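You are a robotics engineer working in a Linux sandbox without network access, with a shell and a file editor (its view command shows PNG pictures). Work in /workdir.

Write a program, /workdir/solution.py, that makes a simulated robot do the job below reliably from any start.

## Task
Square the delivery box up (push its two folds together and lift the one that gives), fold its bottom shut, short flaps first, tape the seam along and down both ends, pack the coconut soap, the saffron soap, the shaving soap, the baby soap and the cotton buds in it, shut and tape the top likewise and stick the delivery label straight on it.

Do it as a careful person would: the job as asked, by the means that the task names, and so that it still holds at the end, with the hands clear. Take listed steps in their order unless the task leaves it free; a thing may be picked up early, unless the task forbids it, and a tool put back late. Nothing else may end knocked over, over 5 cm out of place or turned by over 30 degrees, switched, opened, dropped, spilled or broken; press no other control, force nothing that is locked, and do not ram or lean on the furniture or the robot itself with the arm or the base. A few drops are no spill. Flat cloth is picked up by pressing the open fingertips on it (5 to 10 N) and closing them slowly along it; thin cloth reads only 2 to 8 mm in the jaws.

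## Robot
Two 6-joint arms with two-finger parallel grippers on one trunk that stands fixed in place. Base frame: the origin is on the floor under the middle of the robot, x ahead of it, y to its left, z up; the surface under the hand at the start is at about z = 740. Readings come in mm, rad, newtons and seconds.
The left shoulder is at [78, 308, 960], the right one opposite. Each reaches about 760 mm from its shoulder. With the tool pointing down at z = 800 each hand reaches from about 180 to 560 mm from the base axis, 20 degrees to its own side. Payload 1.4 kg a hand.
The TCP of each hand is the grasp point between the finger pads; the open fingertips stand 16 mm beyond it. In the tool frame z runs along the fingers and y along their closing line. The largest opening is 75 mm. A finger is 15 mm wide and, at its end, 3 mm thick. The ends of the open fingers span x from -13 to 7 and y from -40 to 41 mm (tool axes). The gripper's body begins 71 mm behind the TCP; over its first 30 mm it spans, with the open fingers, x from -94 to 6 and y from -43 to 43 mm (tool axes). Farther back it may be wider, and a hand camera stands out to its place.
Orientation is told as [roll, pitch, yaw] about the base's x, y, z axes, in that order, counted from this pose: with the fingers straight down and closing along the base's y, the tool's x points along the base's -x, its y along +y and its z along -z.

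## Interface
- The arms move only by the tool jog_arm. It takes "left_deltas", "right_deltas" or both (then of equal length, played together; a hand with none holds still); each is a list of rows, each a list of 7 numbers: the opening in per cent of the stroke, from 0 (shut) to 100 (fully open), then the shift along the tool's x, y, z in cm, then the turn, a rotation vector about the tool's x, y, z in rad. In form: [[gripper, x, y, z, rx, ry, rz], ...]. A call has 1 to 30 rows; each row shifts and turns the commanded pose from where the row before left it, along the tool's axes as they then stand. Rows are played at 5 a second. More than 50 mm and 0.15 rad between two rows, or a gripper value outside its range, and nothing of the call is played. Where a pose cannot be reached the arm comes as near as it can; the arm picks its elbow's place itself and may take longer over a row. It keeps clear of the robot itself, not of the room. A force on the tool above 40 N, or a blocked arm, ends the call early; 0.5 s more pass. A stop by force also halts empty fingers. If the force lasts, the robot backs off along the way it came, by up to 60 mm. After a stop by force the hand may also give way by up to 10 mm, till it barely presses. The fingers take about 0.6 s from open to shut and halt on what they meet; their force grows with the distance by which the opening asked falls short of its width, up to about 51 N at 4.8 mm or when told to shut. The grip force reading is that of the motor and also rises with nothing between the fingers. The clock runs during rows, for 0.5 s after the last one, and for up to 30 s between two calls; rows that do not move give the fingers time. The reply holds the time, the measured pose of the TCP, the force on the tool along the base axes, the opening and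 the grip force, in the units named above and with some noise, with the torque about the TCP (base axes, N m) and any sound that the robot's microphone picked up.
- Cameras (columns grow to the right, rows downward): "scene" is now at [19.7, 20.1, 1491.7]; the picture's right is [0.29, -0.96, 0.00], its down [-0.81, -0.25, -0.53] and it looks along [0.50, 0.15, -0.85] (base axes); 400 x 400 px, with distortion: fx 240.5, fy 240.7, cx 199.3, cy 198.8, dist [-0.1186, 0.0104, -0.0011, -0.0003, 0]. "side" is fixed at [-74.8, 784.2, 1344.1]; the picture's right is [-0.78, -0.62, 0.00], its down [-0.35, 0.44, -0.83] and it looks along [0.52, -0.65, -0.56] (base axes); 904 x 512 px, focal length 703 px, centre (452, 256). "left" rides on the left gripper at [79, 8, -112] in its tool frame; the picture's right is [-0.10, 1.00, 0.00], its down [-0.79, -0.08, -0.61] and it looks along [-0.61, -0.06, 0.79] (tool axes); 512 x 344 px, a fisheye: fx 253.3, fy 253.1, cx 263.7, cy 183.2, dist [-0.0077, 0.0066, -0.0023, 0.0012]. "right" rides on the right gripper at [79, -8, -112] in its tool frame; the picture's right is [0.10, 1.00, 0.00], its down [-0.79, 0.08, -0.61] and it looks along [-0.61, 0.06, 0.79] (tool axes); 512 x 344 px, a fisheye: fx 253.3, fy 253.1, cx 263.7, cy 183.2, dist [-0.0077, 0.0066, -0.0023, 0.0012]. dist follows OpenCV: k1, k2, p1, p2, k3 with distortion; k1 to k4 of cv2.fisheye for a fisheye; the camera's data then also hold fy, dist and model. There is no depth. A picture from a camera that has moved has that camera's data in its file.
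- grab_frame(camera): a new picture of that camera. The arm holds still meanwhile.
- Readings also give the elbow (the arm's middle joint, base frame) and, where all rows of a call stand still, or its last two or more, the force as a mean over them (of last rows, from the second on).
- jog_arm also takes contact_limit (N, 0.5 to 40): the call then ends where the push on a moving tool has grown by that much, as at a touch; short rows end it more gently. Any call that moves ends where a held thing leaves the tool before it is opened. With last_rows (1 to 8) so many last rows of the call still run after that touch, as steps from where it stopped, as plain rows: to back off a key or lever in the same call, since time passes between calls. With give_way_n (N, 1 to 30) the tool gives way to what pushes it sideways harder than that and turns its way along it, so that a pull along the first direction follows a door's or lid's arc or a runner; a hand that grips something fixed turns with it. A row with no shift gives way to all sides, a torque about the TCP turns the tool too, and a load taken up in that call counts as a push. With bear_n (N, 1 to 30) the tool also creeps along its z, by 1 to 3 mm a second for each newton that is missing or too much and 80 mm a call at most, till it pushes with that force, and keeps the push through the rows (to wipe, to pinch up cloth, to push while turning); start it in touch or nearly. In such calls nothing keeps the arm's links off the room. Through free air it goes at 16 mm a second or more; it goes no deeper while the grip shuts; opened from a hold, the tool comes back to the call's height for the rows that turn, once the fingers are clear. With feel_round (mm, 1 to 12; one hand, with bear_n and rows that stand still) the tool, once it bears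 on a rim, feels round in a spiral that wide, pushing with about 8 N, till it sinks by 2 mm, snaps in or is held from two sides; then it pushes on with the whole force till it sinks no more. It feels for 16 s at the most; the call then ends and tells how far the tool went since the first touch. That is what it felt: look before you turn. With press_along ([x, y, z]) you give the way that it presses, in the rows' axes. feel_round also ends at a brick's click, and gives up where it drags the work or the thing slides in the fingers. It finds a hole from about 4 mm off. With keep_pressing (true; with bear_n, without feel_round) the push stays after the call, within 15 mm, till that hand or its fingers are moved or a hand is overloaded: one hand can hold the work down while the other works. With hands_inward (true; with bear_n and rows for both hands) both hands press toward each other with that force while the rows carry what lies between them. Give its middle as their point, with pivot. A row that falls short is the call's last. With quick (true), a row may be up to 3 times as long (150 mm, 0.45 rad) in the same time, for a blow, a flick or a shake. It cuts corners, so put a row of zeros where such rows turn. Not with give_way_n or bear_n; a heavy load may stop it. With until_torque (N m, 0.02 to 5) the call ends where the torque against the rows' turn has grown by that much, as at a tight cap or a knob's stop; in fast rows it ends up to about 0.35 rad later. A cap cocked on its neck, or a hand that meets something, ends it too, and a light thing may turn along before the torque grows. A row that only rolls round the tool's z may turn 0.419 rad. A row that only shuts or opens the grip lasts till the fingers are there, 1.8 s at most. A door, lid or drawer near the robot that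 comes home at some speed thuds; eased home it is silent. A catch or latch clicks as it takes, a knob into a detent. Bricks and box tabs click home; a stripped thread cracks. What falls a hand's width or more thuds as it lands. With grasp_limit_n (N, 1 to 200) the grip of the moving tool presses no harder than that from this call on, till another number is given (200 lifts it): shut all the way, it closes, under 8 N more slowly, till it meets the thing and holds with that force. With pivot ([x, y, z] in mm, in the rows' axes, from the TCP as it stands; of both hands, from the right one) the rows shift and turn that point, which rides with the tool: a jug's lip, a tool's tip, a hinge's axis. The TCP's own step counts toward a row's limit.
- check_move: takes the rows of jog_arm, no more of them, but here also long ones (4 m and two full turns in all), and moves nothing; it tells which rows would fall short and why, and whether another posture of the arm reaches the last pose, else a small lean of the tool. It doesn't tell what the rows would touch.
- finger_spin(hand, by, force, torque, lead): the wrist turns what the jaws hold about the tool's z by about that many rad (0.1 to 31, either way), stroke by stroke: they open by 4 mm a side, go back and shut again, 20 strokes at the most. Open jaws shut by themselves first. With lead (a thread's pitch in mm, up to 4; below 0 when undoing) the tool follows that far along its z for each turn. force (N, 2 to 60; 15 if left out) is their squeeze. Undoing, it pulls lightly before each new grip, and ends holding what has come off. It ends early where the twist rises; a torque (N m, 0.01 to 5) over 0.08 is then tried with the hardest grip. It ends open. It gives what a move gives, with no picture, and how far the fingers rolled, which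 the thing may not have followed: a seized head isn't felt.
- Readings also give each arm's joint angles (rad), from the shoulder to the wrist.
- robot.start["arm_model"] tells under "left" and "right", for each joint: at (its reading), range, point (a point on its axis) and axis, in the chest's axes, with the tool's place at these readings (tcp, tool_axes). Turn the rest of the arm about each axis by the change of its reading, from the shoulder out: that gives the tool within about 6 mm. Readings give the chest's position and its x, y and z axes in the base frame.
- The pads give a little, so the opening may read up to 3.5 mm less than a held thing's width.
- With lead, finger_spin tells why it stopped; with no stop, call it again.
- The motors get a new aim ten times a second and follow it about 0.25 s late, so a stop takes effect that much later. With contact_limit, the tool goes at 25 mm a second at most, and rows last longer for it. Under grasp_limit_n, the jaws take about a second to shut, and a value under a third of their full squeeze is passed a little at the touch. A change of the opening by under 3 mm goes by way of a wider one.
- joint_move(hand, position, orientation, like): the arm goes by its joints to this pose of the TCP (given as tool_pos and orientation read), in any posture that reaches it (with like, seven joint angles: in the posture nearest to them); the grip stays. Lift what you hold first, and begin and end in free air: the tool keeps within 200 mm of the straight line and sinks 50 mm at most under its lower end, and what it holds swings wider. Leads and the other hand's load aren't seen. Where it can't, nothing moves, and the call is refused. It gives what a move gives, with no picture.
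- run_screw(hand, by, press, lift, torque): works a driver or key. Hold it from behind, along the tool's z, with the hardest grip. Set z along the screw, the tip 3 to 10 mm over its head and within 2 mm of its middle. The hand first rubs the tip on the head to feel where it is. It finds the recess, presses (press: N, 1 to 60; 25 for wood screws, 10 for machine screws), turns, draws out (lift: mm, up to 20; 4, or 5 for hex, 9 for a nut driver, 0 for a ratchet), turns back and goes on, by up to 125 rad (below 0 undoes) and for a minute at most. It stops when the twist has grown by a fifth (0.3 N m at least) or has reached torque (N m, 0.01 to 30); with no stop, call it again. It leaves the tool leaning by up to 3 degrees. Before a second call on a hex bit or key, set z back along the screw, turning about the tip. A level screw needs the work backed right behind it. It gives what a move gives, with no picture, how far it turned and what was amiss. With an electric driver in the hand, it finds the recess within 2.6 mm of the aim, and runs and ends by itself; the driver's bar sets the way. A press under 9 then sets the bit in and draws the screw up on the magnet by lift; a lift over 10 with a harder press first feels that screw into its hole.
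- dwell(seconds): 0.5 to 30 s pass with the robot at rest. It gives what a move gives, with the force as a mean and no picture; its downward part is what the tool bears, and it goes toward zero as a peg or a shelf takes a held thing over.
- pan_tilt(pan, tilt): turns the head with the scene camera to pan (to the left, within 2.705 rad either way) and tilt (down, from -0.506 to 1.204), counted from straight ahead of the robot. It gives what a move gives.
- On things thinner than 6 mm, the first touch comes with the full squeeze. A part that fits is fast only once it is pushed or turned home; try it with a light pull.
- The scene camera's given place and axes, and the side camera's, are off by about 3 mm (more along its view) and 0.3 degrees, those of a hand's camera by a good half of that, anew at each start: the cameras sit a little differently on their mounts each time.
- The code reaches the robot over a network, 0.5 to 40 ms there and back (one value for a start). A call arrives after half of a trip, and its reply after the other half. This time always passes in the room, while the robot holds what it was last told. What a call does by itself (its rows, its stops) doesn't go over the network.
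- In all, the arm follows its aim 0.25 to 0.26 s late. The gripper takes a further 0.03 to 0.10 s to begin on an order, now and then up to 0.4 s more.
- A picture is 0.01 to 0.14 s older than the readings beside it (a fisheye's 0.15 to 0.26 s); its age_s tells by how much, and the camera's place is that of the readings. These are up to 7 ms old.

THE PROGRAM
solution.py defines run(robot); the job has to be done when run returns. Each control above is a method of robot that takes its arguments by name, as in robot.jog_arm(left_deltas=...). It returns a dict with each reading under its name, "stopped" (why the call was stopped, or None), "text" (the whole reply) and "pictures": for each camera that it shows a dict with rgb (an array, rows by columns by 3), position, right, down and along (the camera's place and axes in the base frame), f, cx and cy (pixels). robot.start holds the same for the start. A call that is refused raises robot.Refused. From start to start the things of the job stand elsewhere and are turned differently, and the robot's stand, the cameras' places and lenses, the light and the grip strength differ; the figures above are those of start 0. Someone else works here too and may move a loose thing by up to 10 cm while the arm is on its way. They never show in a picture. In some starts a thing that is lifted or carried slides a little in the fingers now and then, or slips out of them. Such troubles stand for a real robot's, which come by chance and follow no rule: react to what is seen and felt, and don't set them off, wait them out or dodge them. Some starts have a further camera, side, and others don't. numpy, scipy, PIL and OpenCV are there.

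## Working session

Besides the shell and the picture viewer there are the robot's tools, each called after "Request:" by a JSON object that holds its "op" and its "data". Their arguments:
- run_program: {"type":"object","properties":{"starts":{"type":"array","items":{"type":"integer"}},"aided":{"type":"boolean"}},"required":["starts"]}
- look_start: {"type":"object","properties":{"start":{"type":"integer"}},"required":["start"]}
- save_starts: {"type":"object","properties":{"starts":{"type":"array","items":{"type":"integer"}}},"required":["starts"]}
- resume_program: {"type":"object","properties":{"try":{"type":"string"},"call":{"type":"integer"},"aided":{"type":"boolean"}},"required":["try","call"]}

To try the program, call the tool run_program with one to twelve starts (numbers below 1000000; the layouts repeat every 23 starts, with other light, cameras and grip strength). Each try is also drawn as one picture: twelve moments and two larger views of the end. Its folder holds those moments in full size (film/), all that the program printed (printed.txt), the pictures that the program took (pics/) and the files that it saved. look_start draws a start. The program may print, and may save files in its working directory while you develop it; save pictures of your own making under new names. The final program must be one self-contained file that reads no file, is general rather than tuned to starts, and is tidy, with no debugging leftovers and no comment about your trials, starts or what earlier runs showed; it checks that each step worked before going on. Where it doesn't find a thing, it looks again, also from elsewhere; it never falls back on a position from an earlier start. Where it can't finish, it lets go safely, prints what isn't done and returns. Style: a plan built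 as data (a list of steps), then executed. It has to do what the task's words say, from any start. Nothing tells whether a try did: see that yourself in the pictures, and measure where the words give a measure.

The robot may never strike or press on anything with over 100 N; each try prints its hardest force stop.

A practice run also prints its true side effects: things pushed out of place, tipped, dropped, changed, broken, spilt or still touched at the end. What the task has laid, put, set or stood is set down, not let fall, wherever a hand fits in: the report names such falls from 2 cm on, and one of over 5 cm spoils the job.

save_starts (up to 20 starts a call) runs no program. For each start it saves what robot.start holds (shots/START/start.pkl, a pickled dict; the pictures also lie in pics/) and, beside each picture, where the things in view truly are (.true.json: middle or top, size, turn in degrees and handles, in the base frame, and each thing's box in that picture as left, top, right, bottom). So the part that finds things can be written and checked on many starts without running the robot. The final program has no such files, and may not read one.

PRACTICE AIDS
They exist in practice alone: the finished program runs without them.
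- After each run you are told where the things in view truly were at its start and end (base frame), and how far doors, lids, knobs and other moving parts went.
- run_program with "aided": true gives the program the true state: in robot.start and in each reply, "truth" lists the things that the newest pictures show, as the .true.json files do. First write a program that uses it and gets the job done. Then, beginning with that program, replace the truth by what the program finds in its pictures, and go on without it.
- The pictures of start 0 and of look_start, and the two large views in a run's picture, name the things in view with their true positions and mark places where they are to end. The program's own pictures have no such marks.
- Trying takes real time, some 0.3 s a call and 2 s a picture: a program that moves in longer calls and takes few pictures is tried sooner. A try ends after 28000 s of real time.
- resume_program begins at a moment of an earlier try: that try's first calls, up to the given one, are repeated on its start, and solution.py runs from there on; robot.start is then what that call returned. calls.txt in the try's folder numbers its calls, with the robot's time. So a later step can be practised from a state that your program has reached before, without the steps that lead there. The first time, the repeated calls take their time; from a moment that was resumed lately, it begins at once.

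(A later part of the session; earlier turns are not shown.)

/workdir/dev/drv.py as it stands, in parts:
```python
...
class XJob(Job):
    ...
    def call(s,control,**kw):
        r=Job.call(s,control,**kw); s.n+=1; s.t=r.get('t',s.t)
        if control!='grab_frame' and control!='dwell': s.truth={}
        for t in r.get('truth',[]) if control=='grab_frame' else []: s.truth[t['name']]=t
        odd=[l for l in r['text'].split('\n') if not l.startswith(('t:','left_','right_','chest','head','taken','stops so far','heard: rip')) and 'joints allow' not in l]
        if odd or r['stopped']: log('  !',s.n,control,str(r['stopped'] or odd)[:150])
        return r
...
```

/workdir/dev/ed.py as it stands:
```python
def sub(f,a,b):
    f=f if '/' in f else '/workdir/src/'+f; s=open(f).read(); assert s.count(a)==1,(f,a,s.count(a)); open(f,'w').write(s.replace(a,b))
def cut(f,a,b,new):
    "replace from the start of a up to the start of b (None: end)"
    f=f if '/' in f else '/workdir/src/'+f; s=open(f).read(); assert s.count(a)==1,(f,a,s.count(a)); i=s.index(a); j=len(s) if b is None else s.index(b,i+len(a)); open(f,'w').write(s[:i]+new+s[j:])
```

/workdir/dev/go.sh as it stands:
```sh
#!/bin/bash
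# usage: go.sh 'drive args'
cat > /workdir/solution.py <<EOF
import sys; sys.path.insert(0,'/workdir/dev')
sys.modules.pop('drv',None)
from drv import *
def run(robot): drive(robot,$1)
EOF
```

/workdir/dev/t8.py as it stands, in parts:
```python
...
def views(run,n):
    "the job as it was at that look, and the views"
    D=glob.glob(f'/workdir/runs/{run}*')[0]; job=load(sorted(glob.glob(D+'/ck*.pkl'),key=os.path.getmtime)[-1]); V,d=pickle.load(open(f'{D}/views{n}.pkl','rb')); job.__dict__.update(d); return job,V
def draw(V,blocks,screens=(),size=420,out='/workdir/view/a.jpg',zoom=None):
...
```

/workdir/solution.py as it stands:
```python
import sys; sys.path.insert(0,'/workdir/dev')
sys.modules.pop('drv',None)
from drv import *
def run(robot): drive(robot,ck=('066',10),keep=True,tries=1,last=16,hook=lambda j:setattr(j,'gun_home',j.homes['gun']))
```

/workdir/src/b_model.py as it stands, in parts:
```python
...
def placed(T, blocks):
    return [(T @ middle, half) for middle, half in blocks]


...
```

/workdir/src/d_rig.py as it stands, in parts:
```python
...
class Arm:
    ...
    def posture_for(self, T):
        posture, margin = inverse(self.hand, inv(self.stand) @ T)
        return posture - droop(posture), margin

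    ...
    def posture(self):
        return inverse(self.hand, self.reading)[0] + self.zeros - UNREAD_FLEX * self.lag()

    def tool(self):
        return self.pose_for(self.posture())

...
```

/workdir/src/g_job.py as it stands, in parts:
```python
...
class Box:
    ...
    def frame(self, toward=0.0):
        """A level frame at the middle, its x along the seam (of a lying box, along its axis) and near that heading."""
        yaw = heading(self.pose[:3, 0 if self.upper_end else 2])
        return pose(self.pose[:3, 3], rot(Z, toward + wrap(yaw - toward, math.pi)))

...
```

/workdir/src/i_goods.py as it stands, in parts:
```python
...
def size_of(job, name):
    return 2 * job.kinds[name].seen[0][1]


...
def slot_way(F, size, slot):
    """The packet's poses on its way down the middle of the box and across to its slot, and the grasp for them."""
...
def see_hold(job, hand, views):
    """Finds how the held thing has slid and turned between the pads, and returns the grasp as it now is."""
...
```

View /workdir/runs/068_start0/film.png

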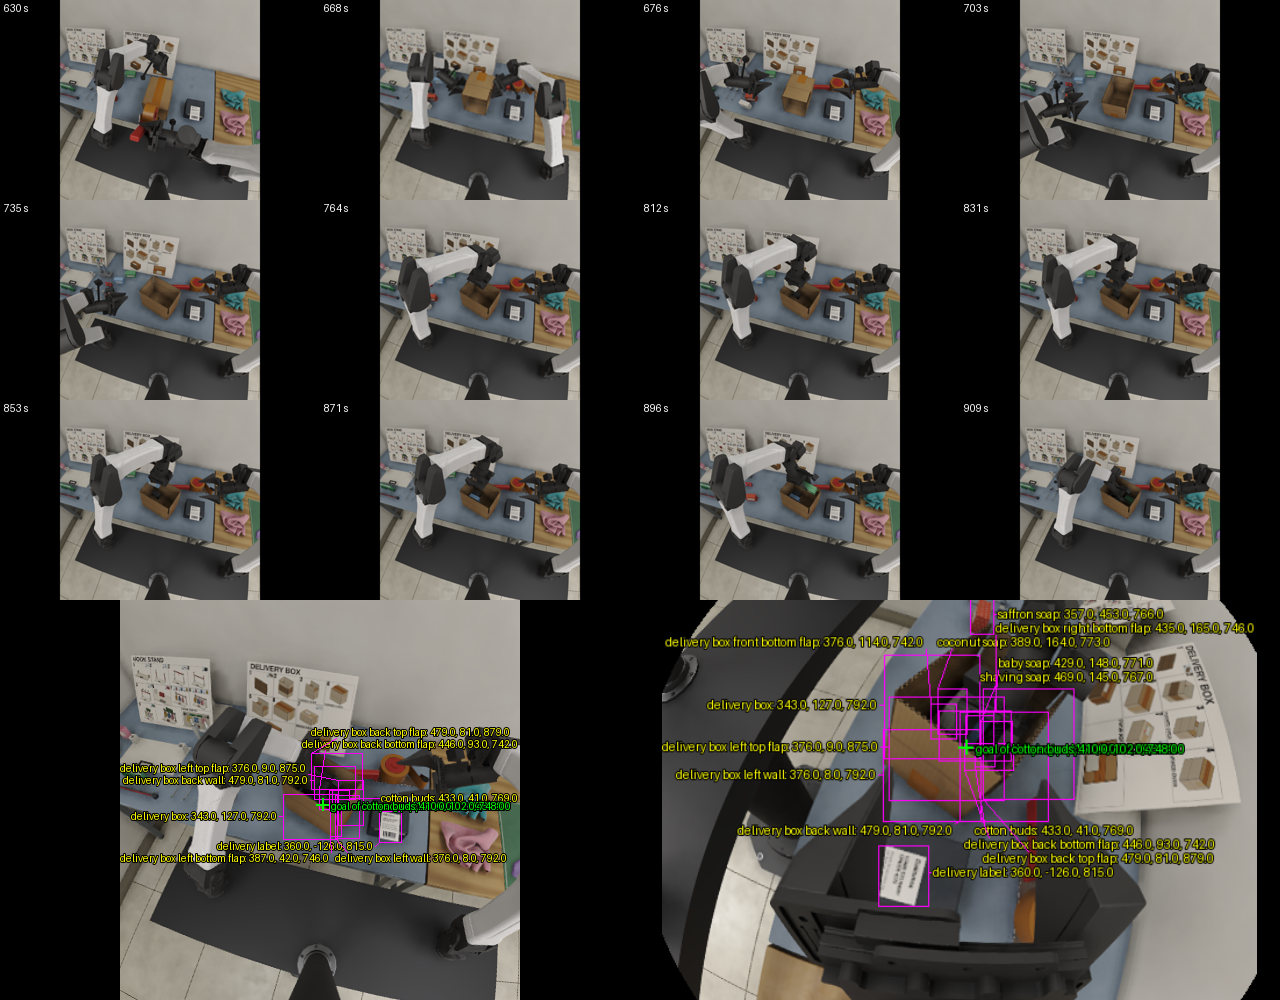

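```bash
cd /workdir; cat dev/t8.py; cat src/e_sight.py | sed -n 1,150p; cat src/f_things.py | sed -n 1,90p; grep -n "^55[0-3]" runs/068_start0/calls.txt | cut -c1-400
```

```text
"""offline: stations and make_room plans on the surveyed layouts"""
import sys; sys.path.insert(0,'/workdir/dev')
import drv; from drv import *
drv.log=say
class Fake: start=pickle.load(open('/workdir/shots/4/start.pkl','rb'))
def fake(k):
    P,G,A=pickle.load(open(f'/tmp/sc{k}.pkl','rb')); job=XJob(Fake); job.truth={}; job.ground=G; job.things['room']=G.beyond
    for n,T in P.items(): job.put(n,T) if n!='box' else job.put_box(Box(T@LYING,FLAT))
    return job
if __name__=='__main__':
  for k in eval(sys.argv[1]):
    job=fake(k); t=time.time(); job.note=lambda *w:print(*map(fmt,w[1:]),end=' | '); print(k,fmt(job.box.frame()),end=' '); plan_stations(job); label_approach(job)
    print([n[:3] for n in GOODS if job.spare(lattice(job.things[n])).min()<0],round(time.time()-t))
def load(f):
    job=XJob(Fake); job.__dict__.update(pickle.load(open(glob.glob(f)[0],'rb'))); job.truth={}; return job
def views(run,n):
    "the job as it was at that look, and the views"
    D=glob.glob(f'/workdir/runs/{run}*')[0]; job=load(sorted(glob.glob(D+'/ck*.pkl'),key=os.path.getmtime)[-1]); V,d=pickle.load(open(f'{D}/views{n}.pkl','rb')); job.__dict__.update(d); return job,V
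def draw(V,blocks,screens=(),size=420,out='/workdir/view/a.jpg',zoom=None):
    ims=[]
    for v in V:
        o=Outline(v,blocks,screens,4.); p=v.project(corners(blocks)); c=(p.min(0)+p.max(0))/2; s=zoom or size/(1.5*np.ptp(p,axis=0).max()+10)
        M=np.array([[s,0,size/2-s*c[0]],[0,s,size/2-s*c[1]]]); im=cv2.warpAffine(v.rgb,M,(size,size),flags=cv2.INTER_CUBIC); im=(255*(im/255.)**.75).astype(np.uint8)
        for q,k in zip(o.pixels,o.outer): cv2.circle(im,tuple((M@np.r_[q,1]).round().astype(int).tolist()),1,(0,255,0) if k else (255,255,0),-1)
        ims.append(im)
    cv2.imwrite(out,np.hstack(ims)[...,::-1])
from d_rig import *

# ----------------------------------------------------------------------------------------------
# Finding shapes in pictures
# ----------------------------------------------------------------------------------------------

# Ranges of warmth, greenness and lightness (logarithmic), counted from the bench's own colour.
COLOURS = {
    "bench": ((-0.07, 0.065), (-0.04, 0.04), (-0.85, 0.4)),
    "card": ((0.42, 1.5), (-0.03, 0.22), (-1.5, 0.5)),
    "white": ((0.13, 0.42), (-0.045, 0.05), (-0.35, 1.2)),
    "red": ((0.55, 2.0), (-0.8, -0.1), (-1.5, 0.4)),
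    "charcoal": ((0.055, 0.28), (-0.045, 0.045), (-1.7, -0.27)),
    "blue": ((-0.5, -0.075), (-0.04, 0.07), (-0.9, 0.7)),
    "green": ((-0.12, 0.4), (0.17, 0.7), (-1.2, 0.4)),
}
SOFT_EDGE = vec(0.05, 0.03, 0.14)
CAMERA_MOUNT = {hand: pose((79, 8 * s, -112), tool_axes((-0.61, -0.06 * s, 0.79), (-0.79, -0.08 * s, -0.61)))
                for hand, s in SIDE.items()}


class Sight(View):
    """A view with its colours, and with the parts that the robot itself hides."""

    def __init__(self, data, rig, camera, bench=None):
        super().__init__(data)
        self.camera, self.likenesses = camera, {}
        if camera in SIDE:
            arm = rig.arms[camera]
            self.angles, self.mount = arm.posture() - arm.zeros, inv(arm.reading) @ self.pose
            self.pose = arm.tool() @ self.mount @ arm.camera_seat
        self.grid = np.dstack(np.meshgrid(np.arange(1.5, self.width, 4), np.arange(1.5, self.height, 4)))
        eye, rays = self.pose[:3, 3], self.rays(self.grid)
        palms = [block(arm.tool(), (-94, -46, -100), (6, 46, -61)) for arm in rig.arms.values()]
        hidden = np.isfinite(ray_depths(FIXED["trunk"] + palms, eye, rays))
        for hand, arm in rig.arms.items():
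            centres, radii = arm.body(arm.posture(), arm.gap, bare=True)
            ways = centres[0] - eye
            square = (ways ** 2).sum(1) - (radii + (2 if hand == camera else 8)) ** 2
            seen = np.linalg.norm(ways, axis=1) > 55
            hidden |= (rays @ ways[seen].T > np.sqrt(square[seen])).any(-1)
        self.hidden = self._full_size(hidden)
        light = np.log(cv2.GaussianBlur(self.rgb.astype(np.float32), (0, 0), 0.8) + 10)
        red, green, blue = light[..., 0], light[..., 1], light[..., 2]
        tints = np.dstack([red - blue, green - (red + blue) / 2, light.mean(2)])
        ahead = np.abs(self.on_level(self.grid, TABLE)[..., :2] - (520, 100)) < (330, 520)
        self.bench = self._bench_colour(sample(tints, self.grid)[ahead.all(-1) & self.usable(self.grid)], bench)
        self.tints = tints - self.bench.astype(np.float32)

    @staticmethod
    def _bench_colour(tints, known):
        """The commonest colour among the bluest pixels, or near the colour known from before."""
        colour = np.median(tints[tints[:, 0] <= np.percentile(tints[:, 0], 20)], 0) if known is None else known
        for _ in range(4):
            near = (np.abs(tints - colour) < (0.1, 0.06, 0.45)).all(1)
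            if near.sum() > 150:
                colour = np.median(tints[near], 0)
        return colour

    def _full_size(self, coarse):
        return cv2.resize(coarse.astype(np.float32), (self.width, self.height)) > 0.1

    def covered(self, blocks):
        return self._full_size(np.isfinite(ray_depths(blocks, self.pose[:3, 3], self.rays(self.grid))))

    def likeness(self, colour):
        """How much each pixel looks like the colour, from 0 to 1."""
        if colour not in self.likenesses:
            low, high = np.transpose(COLOURS[colour])
            depth = np.minimum(self.tints - low, high - self.tints) / SOFT_EDGE
            self.likenesses[colour] = np.clip(depth.min(-1) + 0.5, 0, 1).astype(np.float32)
        return self.likenesses[colour]

    def edges(self, outline, colour, reach):
        """Keeps the outline's points that have an edge of the colour within reach, and moves them onto it."""
        steps = np.arange(-reach - 3, reach + 3.01, 0.25)
        pixels = outline.pixels[:, None] + steps[:, None] * outline.normals[:, None]
        slope = ndimage.gaussian_filter1d(sample(self.rgb.astype(np.float32), pixels), 3, axis=1, order=1)
        like = ndimage.uniform_filter1d(sample(self.likeness(colour), pixels), 7, axis=1)
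        usable = self.usable(pixels)
        strength = (np.linalg.norm(slope[:, 12:-12], axis=-1) * (like[:, 2:-22] - 0.7 * like[:, 22:-2])
                    * usable[:, :-24] * usable[:, 24:])
        best = strength.argmax(1)
        outline.pixels = pixels[np.arange(len(best)), best + 12]
        return outline.keep((strength.max(1, initial=0) > 0.6) & (best > 0) & (best < strength.shape[1] - 1))


def settle(views, shape, values, spread, colour, screens=(), reaches=(6, 3, 2), cameras=None):
    """The values that lay the shape's outline on the edges seen, and the share of the outline that lies on one."""
    start = values = np.array(values, float)
    for reach in reaches:
        for view, T in zip(views, cameras(values) if cameras else ()):
            view.pose = T
        outlines = [Outline(view, shape(values), screens) for view in views]
        total = sum(outline.outer.sum() for outline in outlines)
        outlines = [view.edges(o.keep(o.outer), colour, reach) for view, o in zip(views, outlines)]

        def misses(scaled):
            trial = start + scaled * spread
            blocks, poses = shape(trial), cameras(trial) if cameras else [view.pose for view in views]
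            return np.concatenate([((view.pixels(apply(inv(T), o.points(blocks))) - o.pixels) * o.normals).sum(1)
                                   for view, T, o in zip(views, poses, outlines)])

        scaled = robust_fit(misses, (values - start) / spread, reach / 4)
        values = start + scaled * spread
    for view, T in zip(views, cameras(values) if cameras else ()):
        view.pose = T
    return values, (np.abs(misses(scaled)) < 1.5).sum() / max(total, 12)


def robust_fit(misses, scaled, scale, rounds=3):
    """Least squares that heed far misses little and keep the scaled values near zero."""
    for _ in range(rounds):
        now = misses(scaled)
        slopes = np.column_stack([(misses(scaled + 1e-3 * step) - now) / 1e-3 for step in np.eye(len(scaled))])
        change = np.zeros(len(scaled))
        for width in (4, 2, 1, 1, 1):
            weighted = slopes.T / (1 + ((now + slopes @ change) / (width * scale)) ** 2)
            change = -np.linalg.solve(weighted @ slopes + np.eye(len(scaled)), weighted @ now + scaled)
        scaled = scaled + change
    return scaled


def contrast(views, blocks, colour, screens=(), shifts=np.zeros((1, 3))):
    """For each shift of the shape, how much more of the colour lies just inside its outline than just outside."""
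    total, count = np.zeros(len(shifts)), np.zeros(len(shifts))
    for view in views:
        outline = Outline(view, blocks, screens, 10.0)
        outline.keep(outline.outer)
        points = outline.points(blocks)
        pixels = view.project(points + shifts[:, None])
        width = np.maximum(5 * view.focal[0] / np.linalg.norm(points - view.pose[:3, 3], axis=1), 2)[:, None]
        inside, outside = pixels - width * outline.normals, pixels + width * outline.normals
        seen, like = view.usable(inside) & view.usable(outside), view.likeness(colour)
        total += ((sample(like, inside) - 0.7 * sample(like, outside)) * seen).sum(1)
        count += seen.sum(1)
    return total / (np.maximum(count, 0.6 * count.max()) + 3)


def rim_share(views, part, screens):
    """The share of a block's visible rim that lies on lines in the pictures."""
    shown = []
    for view in views:
        outline = Outline(view, [part], screens, 6.0)
        across = sample(view.tints[..., 2], outline.pixels[:, None] + np.arange(-2, 2.1)[:, None] * outline.normals[:, None])
        shown += list(np.minimum(1, np.ptp(across, axis=1) / 0.15))
    return sum(shown) / (len(shown) + 20)


def search(views, shape, seeds, colour, screens=(), within=18, step=6):
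from e_sight import *

# ----------------------------------------------------------------------------------------------
# The things of the job, and the bench round them
# ----------------------------------------------------------------------------------------------

HERE = np.eye(4)
LYING = pose((0, 0, 6.3), np.column_stack([-Y, Z, -X]))
GOODS = {
    "coconut soap": ("white", (76, 30, 52)),
    "saffron soap": ("red", (76, 30, 52)),
    "shaving soap": ("charcoal", (56, 34, 40)),
    "baby soap": ("blue", (70, 28, 48)),
    "cotton buds": ("green", (80, 36, 44)),
}
LABEL = [block(HERE, (-45, -29, -0.1), (45, 29, 0.1))]
LABEL_ON_FEEDER = pose((0, 0, 75))
GUN_LYING = pose((0, 0, 29))
GUN_RED = [block(HERE, (-151, -27.5, -14), (-20, -7.5, 14.5))] + disc(pose((38, 8, 0)), 36.5, 24.5, 25.5)
GUN_SOLID = [block(HERE, (-152, -29, -15), (-19, -6, 15)), block(HERE, (-17, -32, -29), (93, 38, 27)),
             block(HERE, (8, -47, -29), (68, 63, 27)), block(HERE, (90, -63, -29), (154, -15, 27))]


class Kind:
    """A thing that stands on the bench: what shows of it in its colour, and what it fills."""

    def __init__(self, colour, seen, yaws, solid=None, patch=None, size=None):
        self.colour, self.seen, self.yaws, self.solid = colour, seen, yaws, solid or seen
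        self.patch = seen[0][0][:3, 3] if patch is None else vec(*patch)
        self.size = size or seen[0][1][:2].sum()

    def shape(self, values):
        return placed(flat_pose(*values), self.seen)

    def refine(self, views, T, screens=(), reaches=(6, 3, 2)):
        """The pose near T that fits the views, and how well it does (0 to 1)."""
        start = (*T[:2, 3], heading(T[:3, 0]))
        values, share = settle(views, self.shape, start, vec(10, 10, 0.2), self.colour, screens, reaches)
        return flat_pose(*values), (share + contrast(views, self.shape(values), self.colour, screens)[0]) / 2

    def find(self, views, screens=(), where=True, count=6):
        """The pose that fits the views best of all on the given part of the bench, and how well it does."""
        results = [(HERE, 0.0)]
        for place in patches(views, self.colour, self.patch[2], self.size, count, where):
            seeing = nearest_views(views, vec(*place, TABLE + self.patch[2]), screens)[:4] or views[:1]
            seeds = [np.r_[place - (rot(Z, yaw * DEG) @ self.patch)[:2], yaw * DEG] for yaw in self.yaws]
            _, values = search(seeing[:3], self.shape, seeds, self.colour, screens, 6 * max(5, round(self.size / 20)))
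            T, score = self.refine(seeing, flat_pose(*values), screens)
            if nearest_views(seeing, apply(T, self.patch), screens):
                results.append((T, score))
            if results[-1][1] > 0.72:
                break
        return max(results, key=lambda result: result[1])


def nearest_views(views, point, screens):
    """The views that show the point, the nearest first."""
    def distance(view):
        way = point - view.pose[:3, 3]
        far = np.linalg.norm(way)
        shown = view.usable(view.project(point), 25) and ray_depths(screens, view.pose[:3, 3], way / far) > far
        return far if shown else np.inf

    return sorted((view for view in views if distance(view) < np.inf), key=distance)


def packet(colour, size, base=0.0):
    return Kind(colour, [(pose((0, 0, base + size[2] / 2)), vec(*size) / 2)], range(0, 180, 15))


BOARD_FACE = block(pose(R=rot(Y, 31 * DEG)), (0, -210, 0), (3, 210, 300))
BOARD_HEM = block(pose(R=rot(Y, 31 * DEG)), (0, -210, 0), (3, 210, 110))
FEEDER = [block(HERE, (-12, -60, 0), (97, 60, 75)), block(HERE, (-21, -50, 69), (-12, 50, 75))]
KINDS = {
    "box": Kind("card", list(carton(LYING, FLAT).values()), range(-42, 43, 6),
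                [block(HERE, (-122, -171, 0), (122, 171, 13))], (0, 0, 10), 200),
    "board": Kind("white", [BOARD_HEM], range(-15, 16, 3), [BOARD_FACE, block(HERE, (15, -210, 0), (170, 210, 6))], size=420),
    "feeder": Kind("white", placed(LABEL_ON_FEEDER, LABEL), range(-48, 49, 8), FEEDER + placed(LABEL_ON_FEEDER, LABEL)),
    "gun": Kind("red", placed(GUN_LYING, GUN_RED), range(-130, -20, 6), placed(GUN_LYING, GUN_SOLID), (38, 8, 54), 72),
    "label": Kind("white", LABEL, range(0, 180, 10)),
    **{name: packet(*looks) for name, looks in GOODS.items()},
}


class Ground:
    """The bench's extent, and the distance to whatever stands on it besides the known things."""

    LOW, BROAD = 45.0, 19.0

    def __init__(self, views):
550:550 906.0 s jog_arm
551:551 906.7 s jog_arm
552:552 907.8 s jog_arm
553:553 909.1 s jog_arm
```

```bash
cd /workdir; export OMP_NUM_THREADS=1 OPENBLAS_NUM_THREADS=1; cat > /tmp/a.py <<'E'
import sys; sys.path.insert(0,'/workdir/dev')
from t8 import *
job,V=views('068',543)
name,g=job.held['left']; t=job.arms['left'].tool()
b0=placed(t@inv(g),job.kinds[name].seen)
g2=see_hold(job,'left',V[1:])
draw(V,placed(t@inv(g2),job.kinds[name].seen),size=360)
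E
python3 /tmp/a.py
```

```text
   543 hold cotton buds 0.61 [-0.50 0.11 4.9] [1.2 -13 0.86]
```

View /workdir/view/a.jpg

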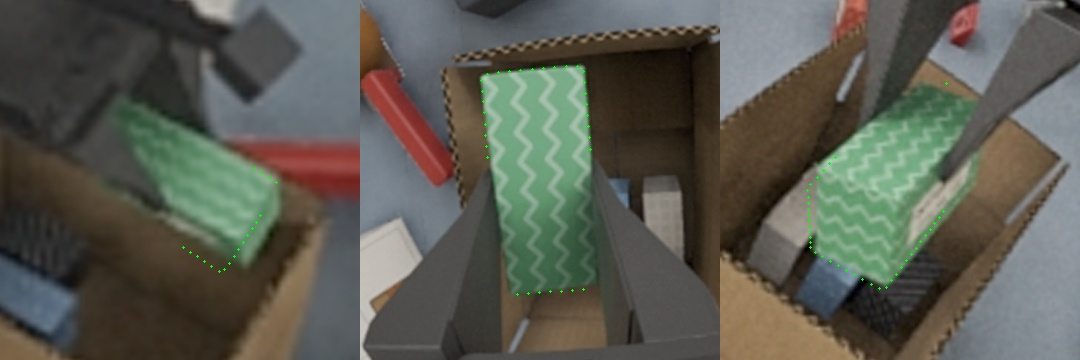

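```bash
cd /workdir; export OMP_NUM_THREADS=1 OPENBLAS_NUM_THREADS=1; cat >> /tmp/a.py <<'E'
draw(V,b0,size=360)
print(fmt(t[:3,2]),fmt((t@inv(g))[:3,2]),fmt((t@inv(g2))[:3,2]), fmt(job.arms['left'].posture()))
E
python3 /tmp/a.py; ls runs/068_start0/ runs/068_start0/pics | head -30 | tr '\n' ' '; ls runs/068_start0/pics | tail -8
```

```text
   543 hold cotton buds 0.61 [-0.50 0.11 4.9] [1.2 -13 0.86]
[0.09 -0.35 -0.93] [-0.20 0.08 0.98] [-0.30 -0.12 0.95] [-0.41 0.26 1.6 1.0 -0.29 -1.6]
runs/068_start0/: calls.txt ck10.pkl ck11.pkl ck12.pkl ck13.pkl ck14.pkl ck15.pkl film film.png log.txt pics printed.txt solution.py views377.pkl views387.pkl views397.pkl views413.pkl views417.pkl views422.pkl views427.pkl views434.pkl views451.pkl views454.pkl views459.pkl views463.pkl views471.pkl views488.pkl views491.pkl views495.pkl 591_left.json
591_left.png
596_scene.json
596_scene.png
597_left.json
597_left.png
598_right.json
598_right.png
```

View /workdir/view/a.jpg

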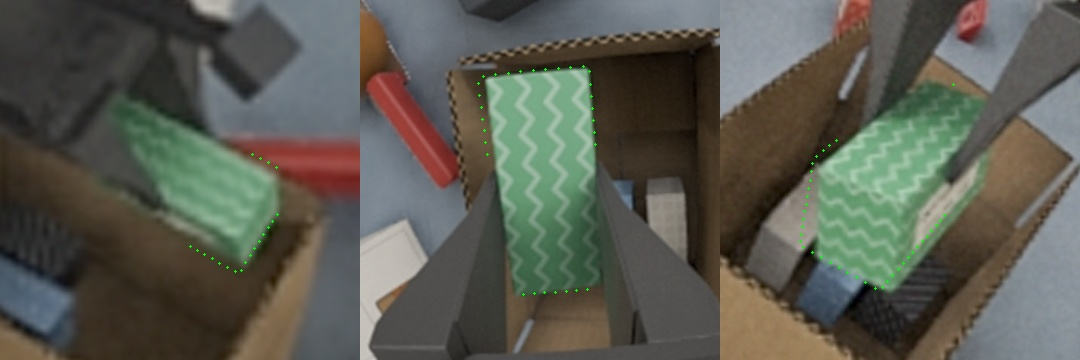

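```bash
cd /workdir; export OMP_NUM_THREADS=1 OPENBLAS_NUM_THREADS=1; cat >> /tmp/a.py <<'E'
way,g=slot_way(job.box.frame(1.2),size_of(job,name),SLOTS[name])
a=job.arms['left']
for G in (g,g2): print([x.round(2) for x in a.posture_for(way[5]@G)], a.zeros.round(3))
print(job.robot.start['arm_model']['left'].keys() if isinstance(job.robot.start['arm_model']['left'],dict) else 0)
print([j['range'] for j in job.robot.start['arm_model']['left']['joints']])
E
python3 /tmp/a.py; tail -3 runs/068_start0/printed.txt; grep -rh "out of reach\|can't take" runs/*/log.txt runs/*/printed.txt | cut -c1-260 | sort | uniq | head -12
```

```text
   543 hold cotton buds 0.61 [-0.50 0.11 4.9] [1.2 -13 0.86]
[0.09 -0.35 -0.93] [-0.20 0.08 0.98] [-0.30 -0.12 0.95] [-0.41 0.26 1.6 1.0 -0.29 -1.6]
[array([-0.41,  0.6 ,  1.97,  0.36, -0.29, -1.64]), np.float64(0.41)] [0.    0.016 0.01  0.06  0.004 0.054]
[array([-0.33,  0.67,  1.93,  0.38, -0.53, -1.56]), np.float64(0.5)] [0.    0.016 0.01  0.06  0.004 0.054]
dict_keys(['at', 'range', 'point', 'axis', 'slides', 'tcp', 'tool_axes'])
553 TROUBLE a hand could not go all the way pack:246 set_down:88 grip:219 play:174
FAILED step 15 call 553:
  ! 553 jog_arm ["left hand out of reach, approached as far as the arm can: row 1 (row 1: the arm can't take that pose from this posture; short by 0.0 mm and 0.07 rad 
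  ! 99 jog_arm ["left hand out of reach, approached as far as the arm can: row 22 (row 22: the arm would meet the robot's body; short by 4.0 mm and 0.07 rad)"]
! 17 jog_arm None ['left hand out of reach, approached as far as the arm can: row 20 (row 20: joint 6 at its end (1 is at the shoulder); short by 8.0 mm and 0.105 rad)']
! 19 jog_arm None ['right hand out of reach, approached as far as the arm can: row 4 (row 4: joint 4 at its end (1 is at the shoulder); short by 10.0 mm and 0.07 rad)']
! 192 jog_arm ['left hand out of reach, approached as far as the arm can: row 2 (row 2: the arm would meet the other arm; short by 7.0 mm and 0.035 rad)', 'right hand out of reach, approached as far as the arm can: row 2 (row 2: the arm would meet the other ar
! 59 jog_arm ['right hand out of reach, approached as far as the arm can: row 21 (row 21: the arm would meet the other arm; short by 24.0 mm and 0.087 rad)']
dict_keys(['stopped', 'text', 't', 'left_tool_pos', 'left_orientation', 'left_wrist_force', 'left_wrist_torque', 'left_finger_gap', 'left_finger_force', 'left_joint angles', 'left_elbow', 'right_tool_pos', 'right_orientation', 'right_wrist_force', 'right_wrist
right hand out of reach, approached as far as the arm can: row 5 (row 5: joint 4 at its end (1 is at the shoulder); short by 28.0 mm and 0.0 rad)Traceback (most recent call last):
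  File "/tmp/a.py", line 14, in <module>
    print([j['range'] for j in job.robot.start['arm_model']['left']['joints']])
                               ~~~~~~~~~~~~~~~~~~~~~~~~~~~~~~~~~~~~^^^^^^^^^^
KeyError: 'joints'
```

```bash
cd /workdir; PYTHONPATH=dev python3 - <<'E'
from ed import *
sub('dev/drv.py',"str(r['stopped'] or odd)[:150])","str(r['stopped'] or odd)[:260],*[a.lag().round(2) for h,a in s.arms.items() if h+'_deltas' in kw])")
E
dev/go.sh "ck=('068',15),keep=True,tries=1,last=16"
```

```text
(no output)
```

Request:
{"op": "resume_program", "data": {"try": "068_start0", "call": 523, "aided": true}}

```text
start 0: the program ran to its end; ended at 959 s after 73 calls; force stops 0; side effects: none; picture: runs/069_start0/film.png
truly, at the start (base frame, mm): delivery box middle [358.0, 175.0, 742.0], turned -89.0 degrees; coconut soap middle [277.0, 392.0, 766.0], turned -56.0 degrees; delivery box inside top [313.0, 174.0, 813.0], turned -89.0 degrees; saffron soap middle [357.0, 453.0, 766.0], turned -81.0 degrees; shaving soap middle [365.0, 361.0, 760.0], turned 25.0 degrees; baby soap middle [513.0, 462.0, 764.0], turned 101.0 degrees; cotton buds middle [598.0, 399.0, 762.0], turned 103.0 degrees; delivery label middle [360.0, -126.0, 815.0], turned -88.0 degrees; delivery box back bottom flap middle [273.0, 34.0, 751.0], turned to 0.0 degrees (shut 90.0, open 0.0); delivery box back wall middle [359.0, 35.0, 751.0], turned to 178.0 degrees (shut 90.0, open 0.0); display hook middle [352.0, 542.0, 751.0], turned -87.0 degrees; delivery box front bottom flap middle [271.0, 174.0, 742.0], turned to 0.0 degrees (shut 90.0, open 0.0); label feeder middle [398.0, -125.0, 777.0], turned -88.0 degrees; delivery box back top flap middle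 [446.0, 36.0, 751.0], turned to 0.0 degrees (shut 90.0, open 0.0); red price ticket middle [465.0, 535.0, 755.0], turned -87.0 degrees; delivery box left bottom flap middle [275.0, 204.0, 748.0], turned to 0.0 degrees (shut 90.0, open 0.0)
truly, at the end (base frame, mm): delivery box middle [337.0, 126.0, 792.0], turned 71.0 degrees; coconut soap middle [383.0, 164.0, 773.0], turned -106.0 degrees; saffron soap middle [376.0, 61.0, 773.0], turned 71.0 degrees; shaving soap middle [463.0, 147.0, 767.0], turned -110.0 degrees; baby soap middle [423.0, 150.0, 771.0], turned 73.0 degrees; cotton buds middle [418.0, 49.0, 769.0], turned -111.0 degrees; delivery label middle [360.0, -126.0, 815.0], turned -88.0 degrees; delivery box left top flap middle [372.0, 9.0, 875.0], turned to 1.2 degrees (shut 90.0, open 0.0); delivery box front top flap middle [336.0, 126.0, 879.0], turned to -0.4 degrees (shut 90.0, open 0.0); delivery box back top flap middle [473.0, 83.0, 879.0], turned to 0.6 degrees (shut 90.0, open 0.0); delivery box right top flap middle [438.0, 201.0, 875.0], turned to 0.4 degrees (shut 90.0, open 0.0); delivery box left wall middle [372.0, 8.0, 792.0], turned to 88.2 degrees (shut 90.0, open 0.0); delivery box back wall middle [474.0, 83.0, 792.0], turned to 91.8 degrees (shut 90.0, open 0.0); delivery box left bottom flap middle [382.0, 42.0, 746.0], turned to 89.8 degrees (shut 90.0, open 0.0); delivery box right wall middle [439.0, 201.0, 792.0], turned to 88.2 degrees (shut 90.0, open 0.0); delivery box front bottom flap middle [370.0, 115.0, 742.0], turned to 90.1 degrees (shut 90.0, open 0.0)
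truly, parts that move: delivery box back bottom flap turns from 90 (shut) to 0 (open) degrees: 0 at the start, 0 to 90.1 on the way, 90 at the end; delivery box back wall turns from 90 (shut) to 0 (open) degrees: 178 at the start, 91.8 to 178 on the way, 91.8 at the end; delivery box front bottom flap turns from 90 (shut) to 0 (open) degrees: 0 at the start, 0 to 90.3 on the way, 90.1 at the end; delivery box back top flap turns from 90 (shut) to 0 (open) degrees: 0 at the start, 0 to 0.6 on the way, 0.6 at the end; delivery box left bottom flap turns from 90 (shut) to 0 (open) degrees: 0 at the start, 0 to 90 on the way, 89.8 at the end; delivery box right wall turns from 90 (shut) to 0 (open) degrees: 88.2 at the start, 88.2 to 88.2 on the way, 88.2 at the end; delivery box left wall turns from 90 (shut) to 0 (open) degrees: 88.2 at the start, 88.2 to 88.2 on the way, 88.2 at the end; delivery box left top flap turns from 90 (shut) to 0 (open) degrees: 1.3 at the start, 1.2 to 1.3 on the way, 1.2 at the end
done 596 959
```

```bash
cd /workdir; cat runs/069_start0/log.txt | cut -c1-420
```

```text
STEP 15 call 523 t 871: pack the cotton buds 
   523 slot 4.0 6.5 [-50 -33 180 12 0.00 17] 
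   526 close look cotton buds 0.88 (6.0 0.02) | err [10 3] 0 
   531 close look cotton buds 0.92 (2.0 0.00) | err [8 4] 0 
   536 close look cotton buds 0.90 (2.9 0.01) | err [5 3] -1 
   543 box 0.91 [0 1 0 88] | err [3 1 0] c=88 
   543 hold cotton buds 0.62 [-5.0 -0.41 1.2] [3.0 3.0 -0.65] 
   559 box 0.90 [0 0 0 88] | err [2 2 0] c=88 
   559 packed shaving soap 0.71 (2.2 0.06) <57 -40 -5> 
   559 packed coconut soap 0.45 (1.2 0.00) <49 40 5> 
   559 packed baby soap 0.84 (1.2 0.00) <47 -2 2> 
   559 packed cotton buds 0.68 (4.9 0.04) <-50 -28 178> | err [2 2 0] c=88 
   cpu 2.1 
STEP 16 call 559 t 913: pack the saffron soap 
   559 slot 4.0 8.0 [-51 16 180 0.00 0.00 4.0] 
   562 close look saffron soap 0.89 (2.6 0.01) | err [1 3] 0 
   567 close look saffron soap 0.91 (0.82 0.00) | err [0 3] 0 
   572 close look saffron soap 0.88 (0.44 0.00) | err [0 3] 0 
   579 box 0.94 [0 -1 0 88] | err [2 -1 0] c=88 
   579 hold saffron soap 0.80 [-1.2 0.21 -0.11] [-0.22 0.41 0.85] 
   596 box 0.93 [1 0 0 88] | err [3 0 0] c=88 
   596 packed shaving soap 0.69 (0.92 0.06) <58 -39 -1> 
   596 packed coconut soap 0.54 (1.7 0.02) <48 40 4> 
   596 packed baby soap 0.73 (0.54 0.00) <47 -2 2> 
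   596 packed cotton buds 0.65 (2.4 0.01) <-49 -30 178> 
   596 packed saffron soap 0.89 (3.2 0.01) <-52 13 -179> | err [3 0 0] c=88 
   cpu 2.6 
STEP 17 call 596 t 959: end 
```

```bash
cd /workdir; dev/go.sh "ck=('069',17),keep=True,tries=1"
```

```text
(no output)
```

Request:
{"op": "resume_program", "data": {"try": "069_start0", "call": 596, "aided": true}}

```text
start 0: the program ran to its end; ended at 1183 s after 100 calls; force stops 0; side effects: order carton back top is still touched; picture: runs/070_start0/film.png
truly, at the start (base frame, mm): delivery box middle [358.0, 175.0, 742.0], turned -89.0 degrees; coconut soap middle [277.0, 392.0, 766.0], turned -56.0 degrees; delivery box inside top [313.0, 174.0, 813.0], turned -89.0 degrees; saffron soap middle [357.0, 453.0, 766.0], turned -81.0 degrees; shaving soap middle [365.0, 361.0, 760.0], turned 25.0 degrees; baby soap middle [513.0, 462.0, 764.0], turned 101.0 degrees; cotton buds middle [598.0, 399.0, 762.0], turned 103.0 degrees; delivery label middle [360.0, -126.0, 815.0], turned -88.0 degrees; delivery box back bottom flap middle [273.0, 34.0, 751.0], turned to 0.0 degrees (shut 90.0, open 0.0); delivery box back wall middle [359.0, 35.0, 751.0], turned to 178.0 degrees (shut 90.0, open 0.0); display hook middle [352.0, 542.0, 751.0], turned -87.0 degrees; delivery box front bottom flap middle [271.0, 174.0, 742.0], turned to 0.0 degrees (shut 90.0, open 0.0); label feeder middle [398.0, -125.0, 777.0], turned -88.0 degrees; delivery box back top flap middle [446.0, 36.0, 751.0], turned to 0.0 degrees (shut 90.0, open 0.0); red price ticket middle [465.0, 535.0, 755.0], turned -87.0 degrees; delivery box left bottom flap middle [275.0, 204.0, 748.0], turned to 0.0 degrees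 (shut 90.0, open 0.0)
truly, at the end (base frame, mm): delivery box middle [407.0, 169.0, 792.0], turned -2.0 degrees; coconut soap middle [457.0, 135.0, 773.0], turned -179.0 degrees; saffron soap middle [356.0, 112.0, 773.0], turned -2.0 degrees; baby soap middle [454.0, 93.0, 771.0], turned 0.0 degrees; cotton buds middle [356.0, 68.0, 769.0], turned 176.0 degrees; delivery label middle [360.0, -126.0, 815.0], turned -88.0 degrees; red tape gun middle [603.0, -91.0, 769.0], turned -77.0 degrees; delivery box right wall middle [508.0, 93.0, 792.0], turned to 88.2 degrees (shut 90.0, open 0.0); delivery box right top flap middle [472.0, 93.0, 840.0], turned to 88.5 degrees (shut 90.0, open 0.0); delivery box back wall middle [405.0, 25.0, 792.0], turned to 91.8 degrees (shut 90.0, open 0.0); label feeder middle [398.0, -125.0, 777.0], turned -88.0 degrees; delivery box back top flap middle [407.0, 56.0, 861.0], turned to 60.3 degrees (shut 90.0, open 0.0); delivery box front top flap middle [406.0, 140.0, 865.0], turned to 52.8 degrees (shut 90.0, open 0.0); delivery box left top flap middle [340.0, 100.0, 840.0], turned to 88.2 degrees (shut 90.0, open 0.0); delivery box left wall middle [304.0, 100.0, 792.0], turned to 88.2 degrees (shut 90.0, open 0.0); display hook middle [352.0, 542.0, 751.0], turned -87.0 degrees
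truly, parts that move: delivery box back bottom flap turns from 90 (shut) to 0 (open) degrees: 0 at the start, 0 to 90 on the way, 89.9 at the end; delivery box back wall turns from 90 (shut) to 0 (open) degrees: 178 at the start, 91.7 to 178 on the way, 91.8 at the end; delivery box front bottom flap turns from 90 (shut) to 0 (open) degrees: 0 at the start, 0 to 90.2 on the way, 90.1 at the end; delivery box back top flap turns from 90 (shut) to 0 (open) degrees: 0 at the start, -0.8 to 90.3 on the way, 60.3 at the end; delivery box left bottom flap turns from 90 (shut) to 0 (open) degrees: 0 at the start, 0 to 89.8 on the way, 89.7 at the end; delivery box right top flap turns from 90 (shut) to 0 (open) degrees: 0.4 at the start, 0.4 to 123.1 on the way, 88.5 at the end; delivery box front top flap turns from 90 (shut) to 0 (open) degrees: -0.4 at the start, -0.6 to 90.3 on the way, 52.8 at the end; delivery box left top flap turns from 90 (shut) to 0 (open) degrees: 1.2 at the start, 1.2 to 123.1 on the way, 88.2 at the end
696 TROUBLE the right hand cannot reach [573. -39. 764.] tape_far_end:139 ready_to_tape:153 take_gun:51 reach_for:72 arrive:200 follow:186 order:104
FAILED step 20 call 696:
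```

```bash
cd /workdir; cat runs/070_start0/log.txt | cut -c1-320
```

```text
STEP 17 call 596 t 959: fold the top's short flaps 
   596 swing (18 30 -17 -45) left 
   612 box 0.88 [-1 -1 0 88 1 0 1 1] | err [4 0 0] c=88 
   615 fold 0.00 (3.0 3.0) 
   616 fold 13 (4.5 3.9) 
   617 fold 26 (6.6 5.7) 
   618 fold 39 (7.0 7.0) 
   619 fold 52 (7.0 7.0) 
   620 fold 65 (7.0 6.8) 
   621 fold 78 (7.0 6.0) 
   622 fold 91 (7.0 5.4) 
   623 fold 104 (7.0 4.5) 
   624 fold 117 (7.0 3.9) 
   624 short by -4.5 
   632 box 0.83 [-1 0 0 89 1 75 1 75] | err [3 0 0] r=74 l=74 c=88 
   cpu 7.0 
STEP 18 call 632 t 1041: tuck the top's short flaps under 
   632 trap (30 -25 11 -48) [59 0.41 22 53] 
   655 box 0.88 [1 -1 -1 89 1 87 39 84] | err [3 -2 0] r=88 b=39 l=84 c=88 
   cpu 5.1 
STEP 19 call 655 t 1087: fold the top's long flaps 
   655 label left 8.0 [70 45 1.0] 
   655 label right 8.0 [70 45 1.0] 
   655 swing (5 -1 3 20) right 
   671 box 0.92 [3 0 -1 88 2 87 39 84] | err [3 2 0] r=88 b=39 l=84 c=88 
   673 fold 0.00 (3.0 0.78) 
   674 fold 13 (3.0 0.79) 
   675 fold 26 (5.2 1.1) 
   676 fold 39 (9.3 3.0) 
   677 fold 51 (11 4.6) 
   678 fold 64 (13 6.0) 
   679 fold 77 (13 6.3) 
   680 fold 90 (12 9.4) 
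   680 short by 3.7 
   688 box 0.89 [-1 -16 1 89 54 87 54 84] | err [4 2 0] f=53 r=88 b=53 l=88 c=88 
   cpu 7.2 
STEP 20 call 688 t 1168: tape the top seam down its far end 
   691 close look gun 0.87 (0.82 0.00) | err [2 3] 0 
   696 close look gun 0.78 (2.4 0.01) | err [4 5] 0 
   696 TROUBLE the right hand cannot reach [573. -39. 764.] tape_far_end:139 ready_to_tape:153 take_gun:51 reach_for:72 arrive:200 follow:186 order:104 
FAILED step 20 call 696: Trouble('the right hand cannot reach [573. -39. 764.]') attempt:218 tape_far_end:139 ready_to_tape:153 take_gun:51 reach_for:72 arrive:200 follow:186 order:104 
```

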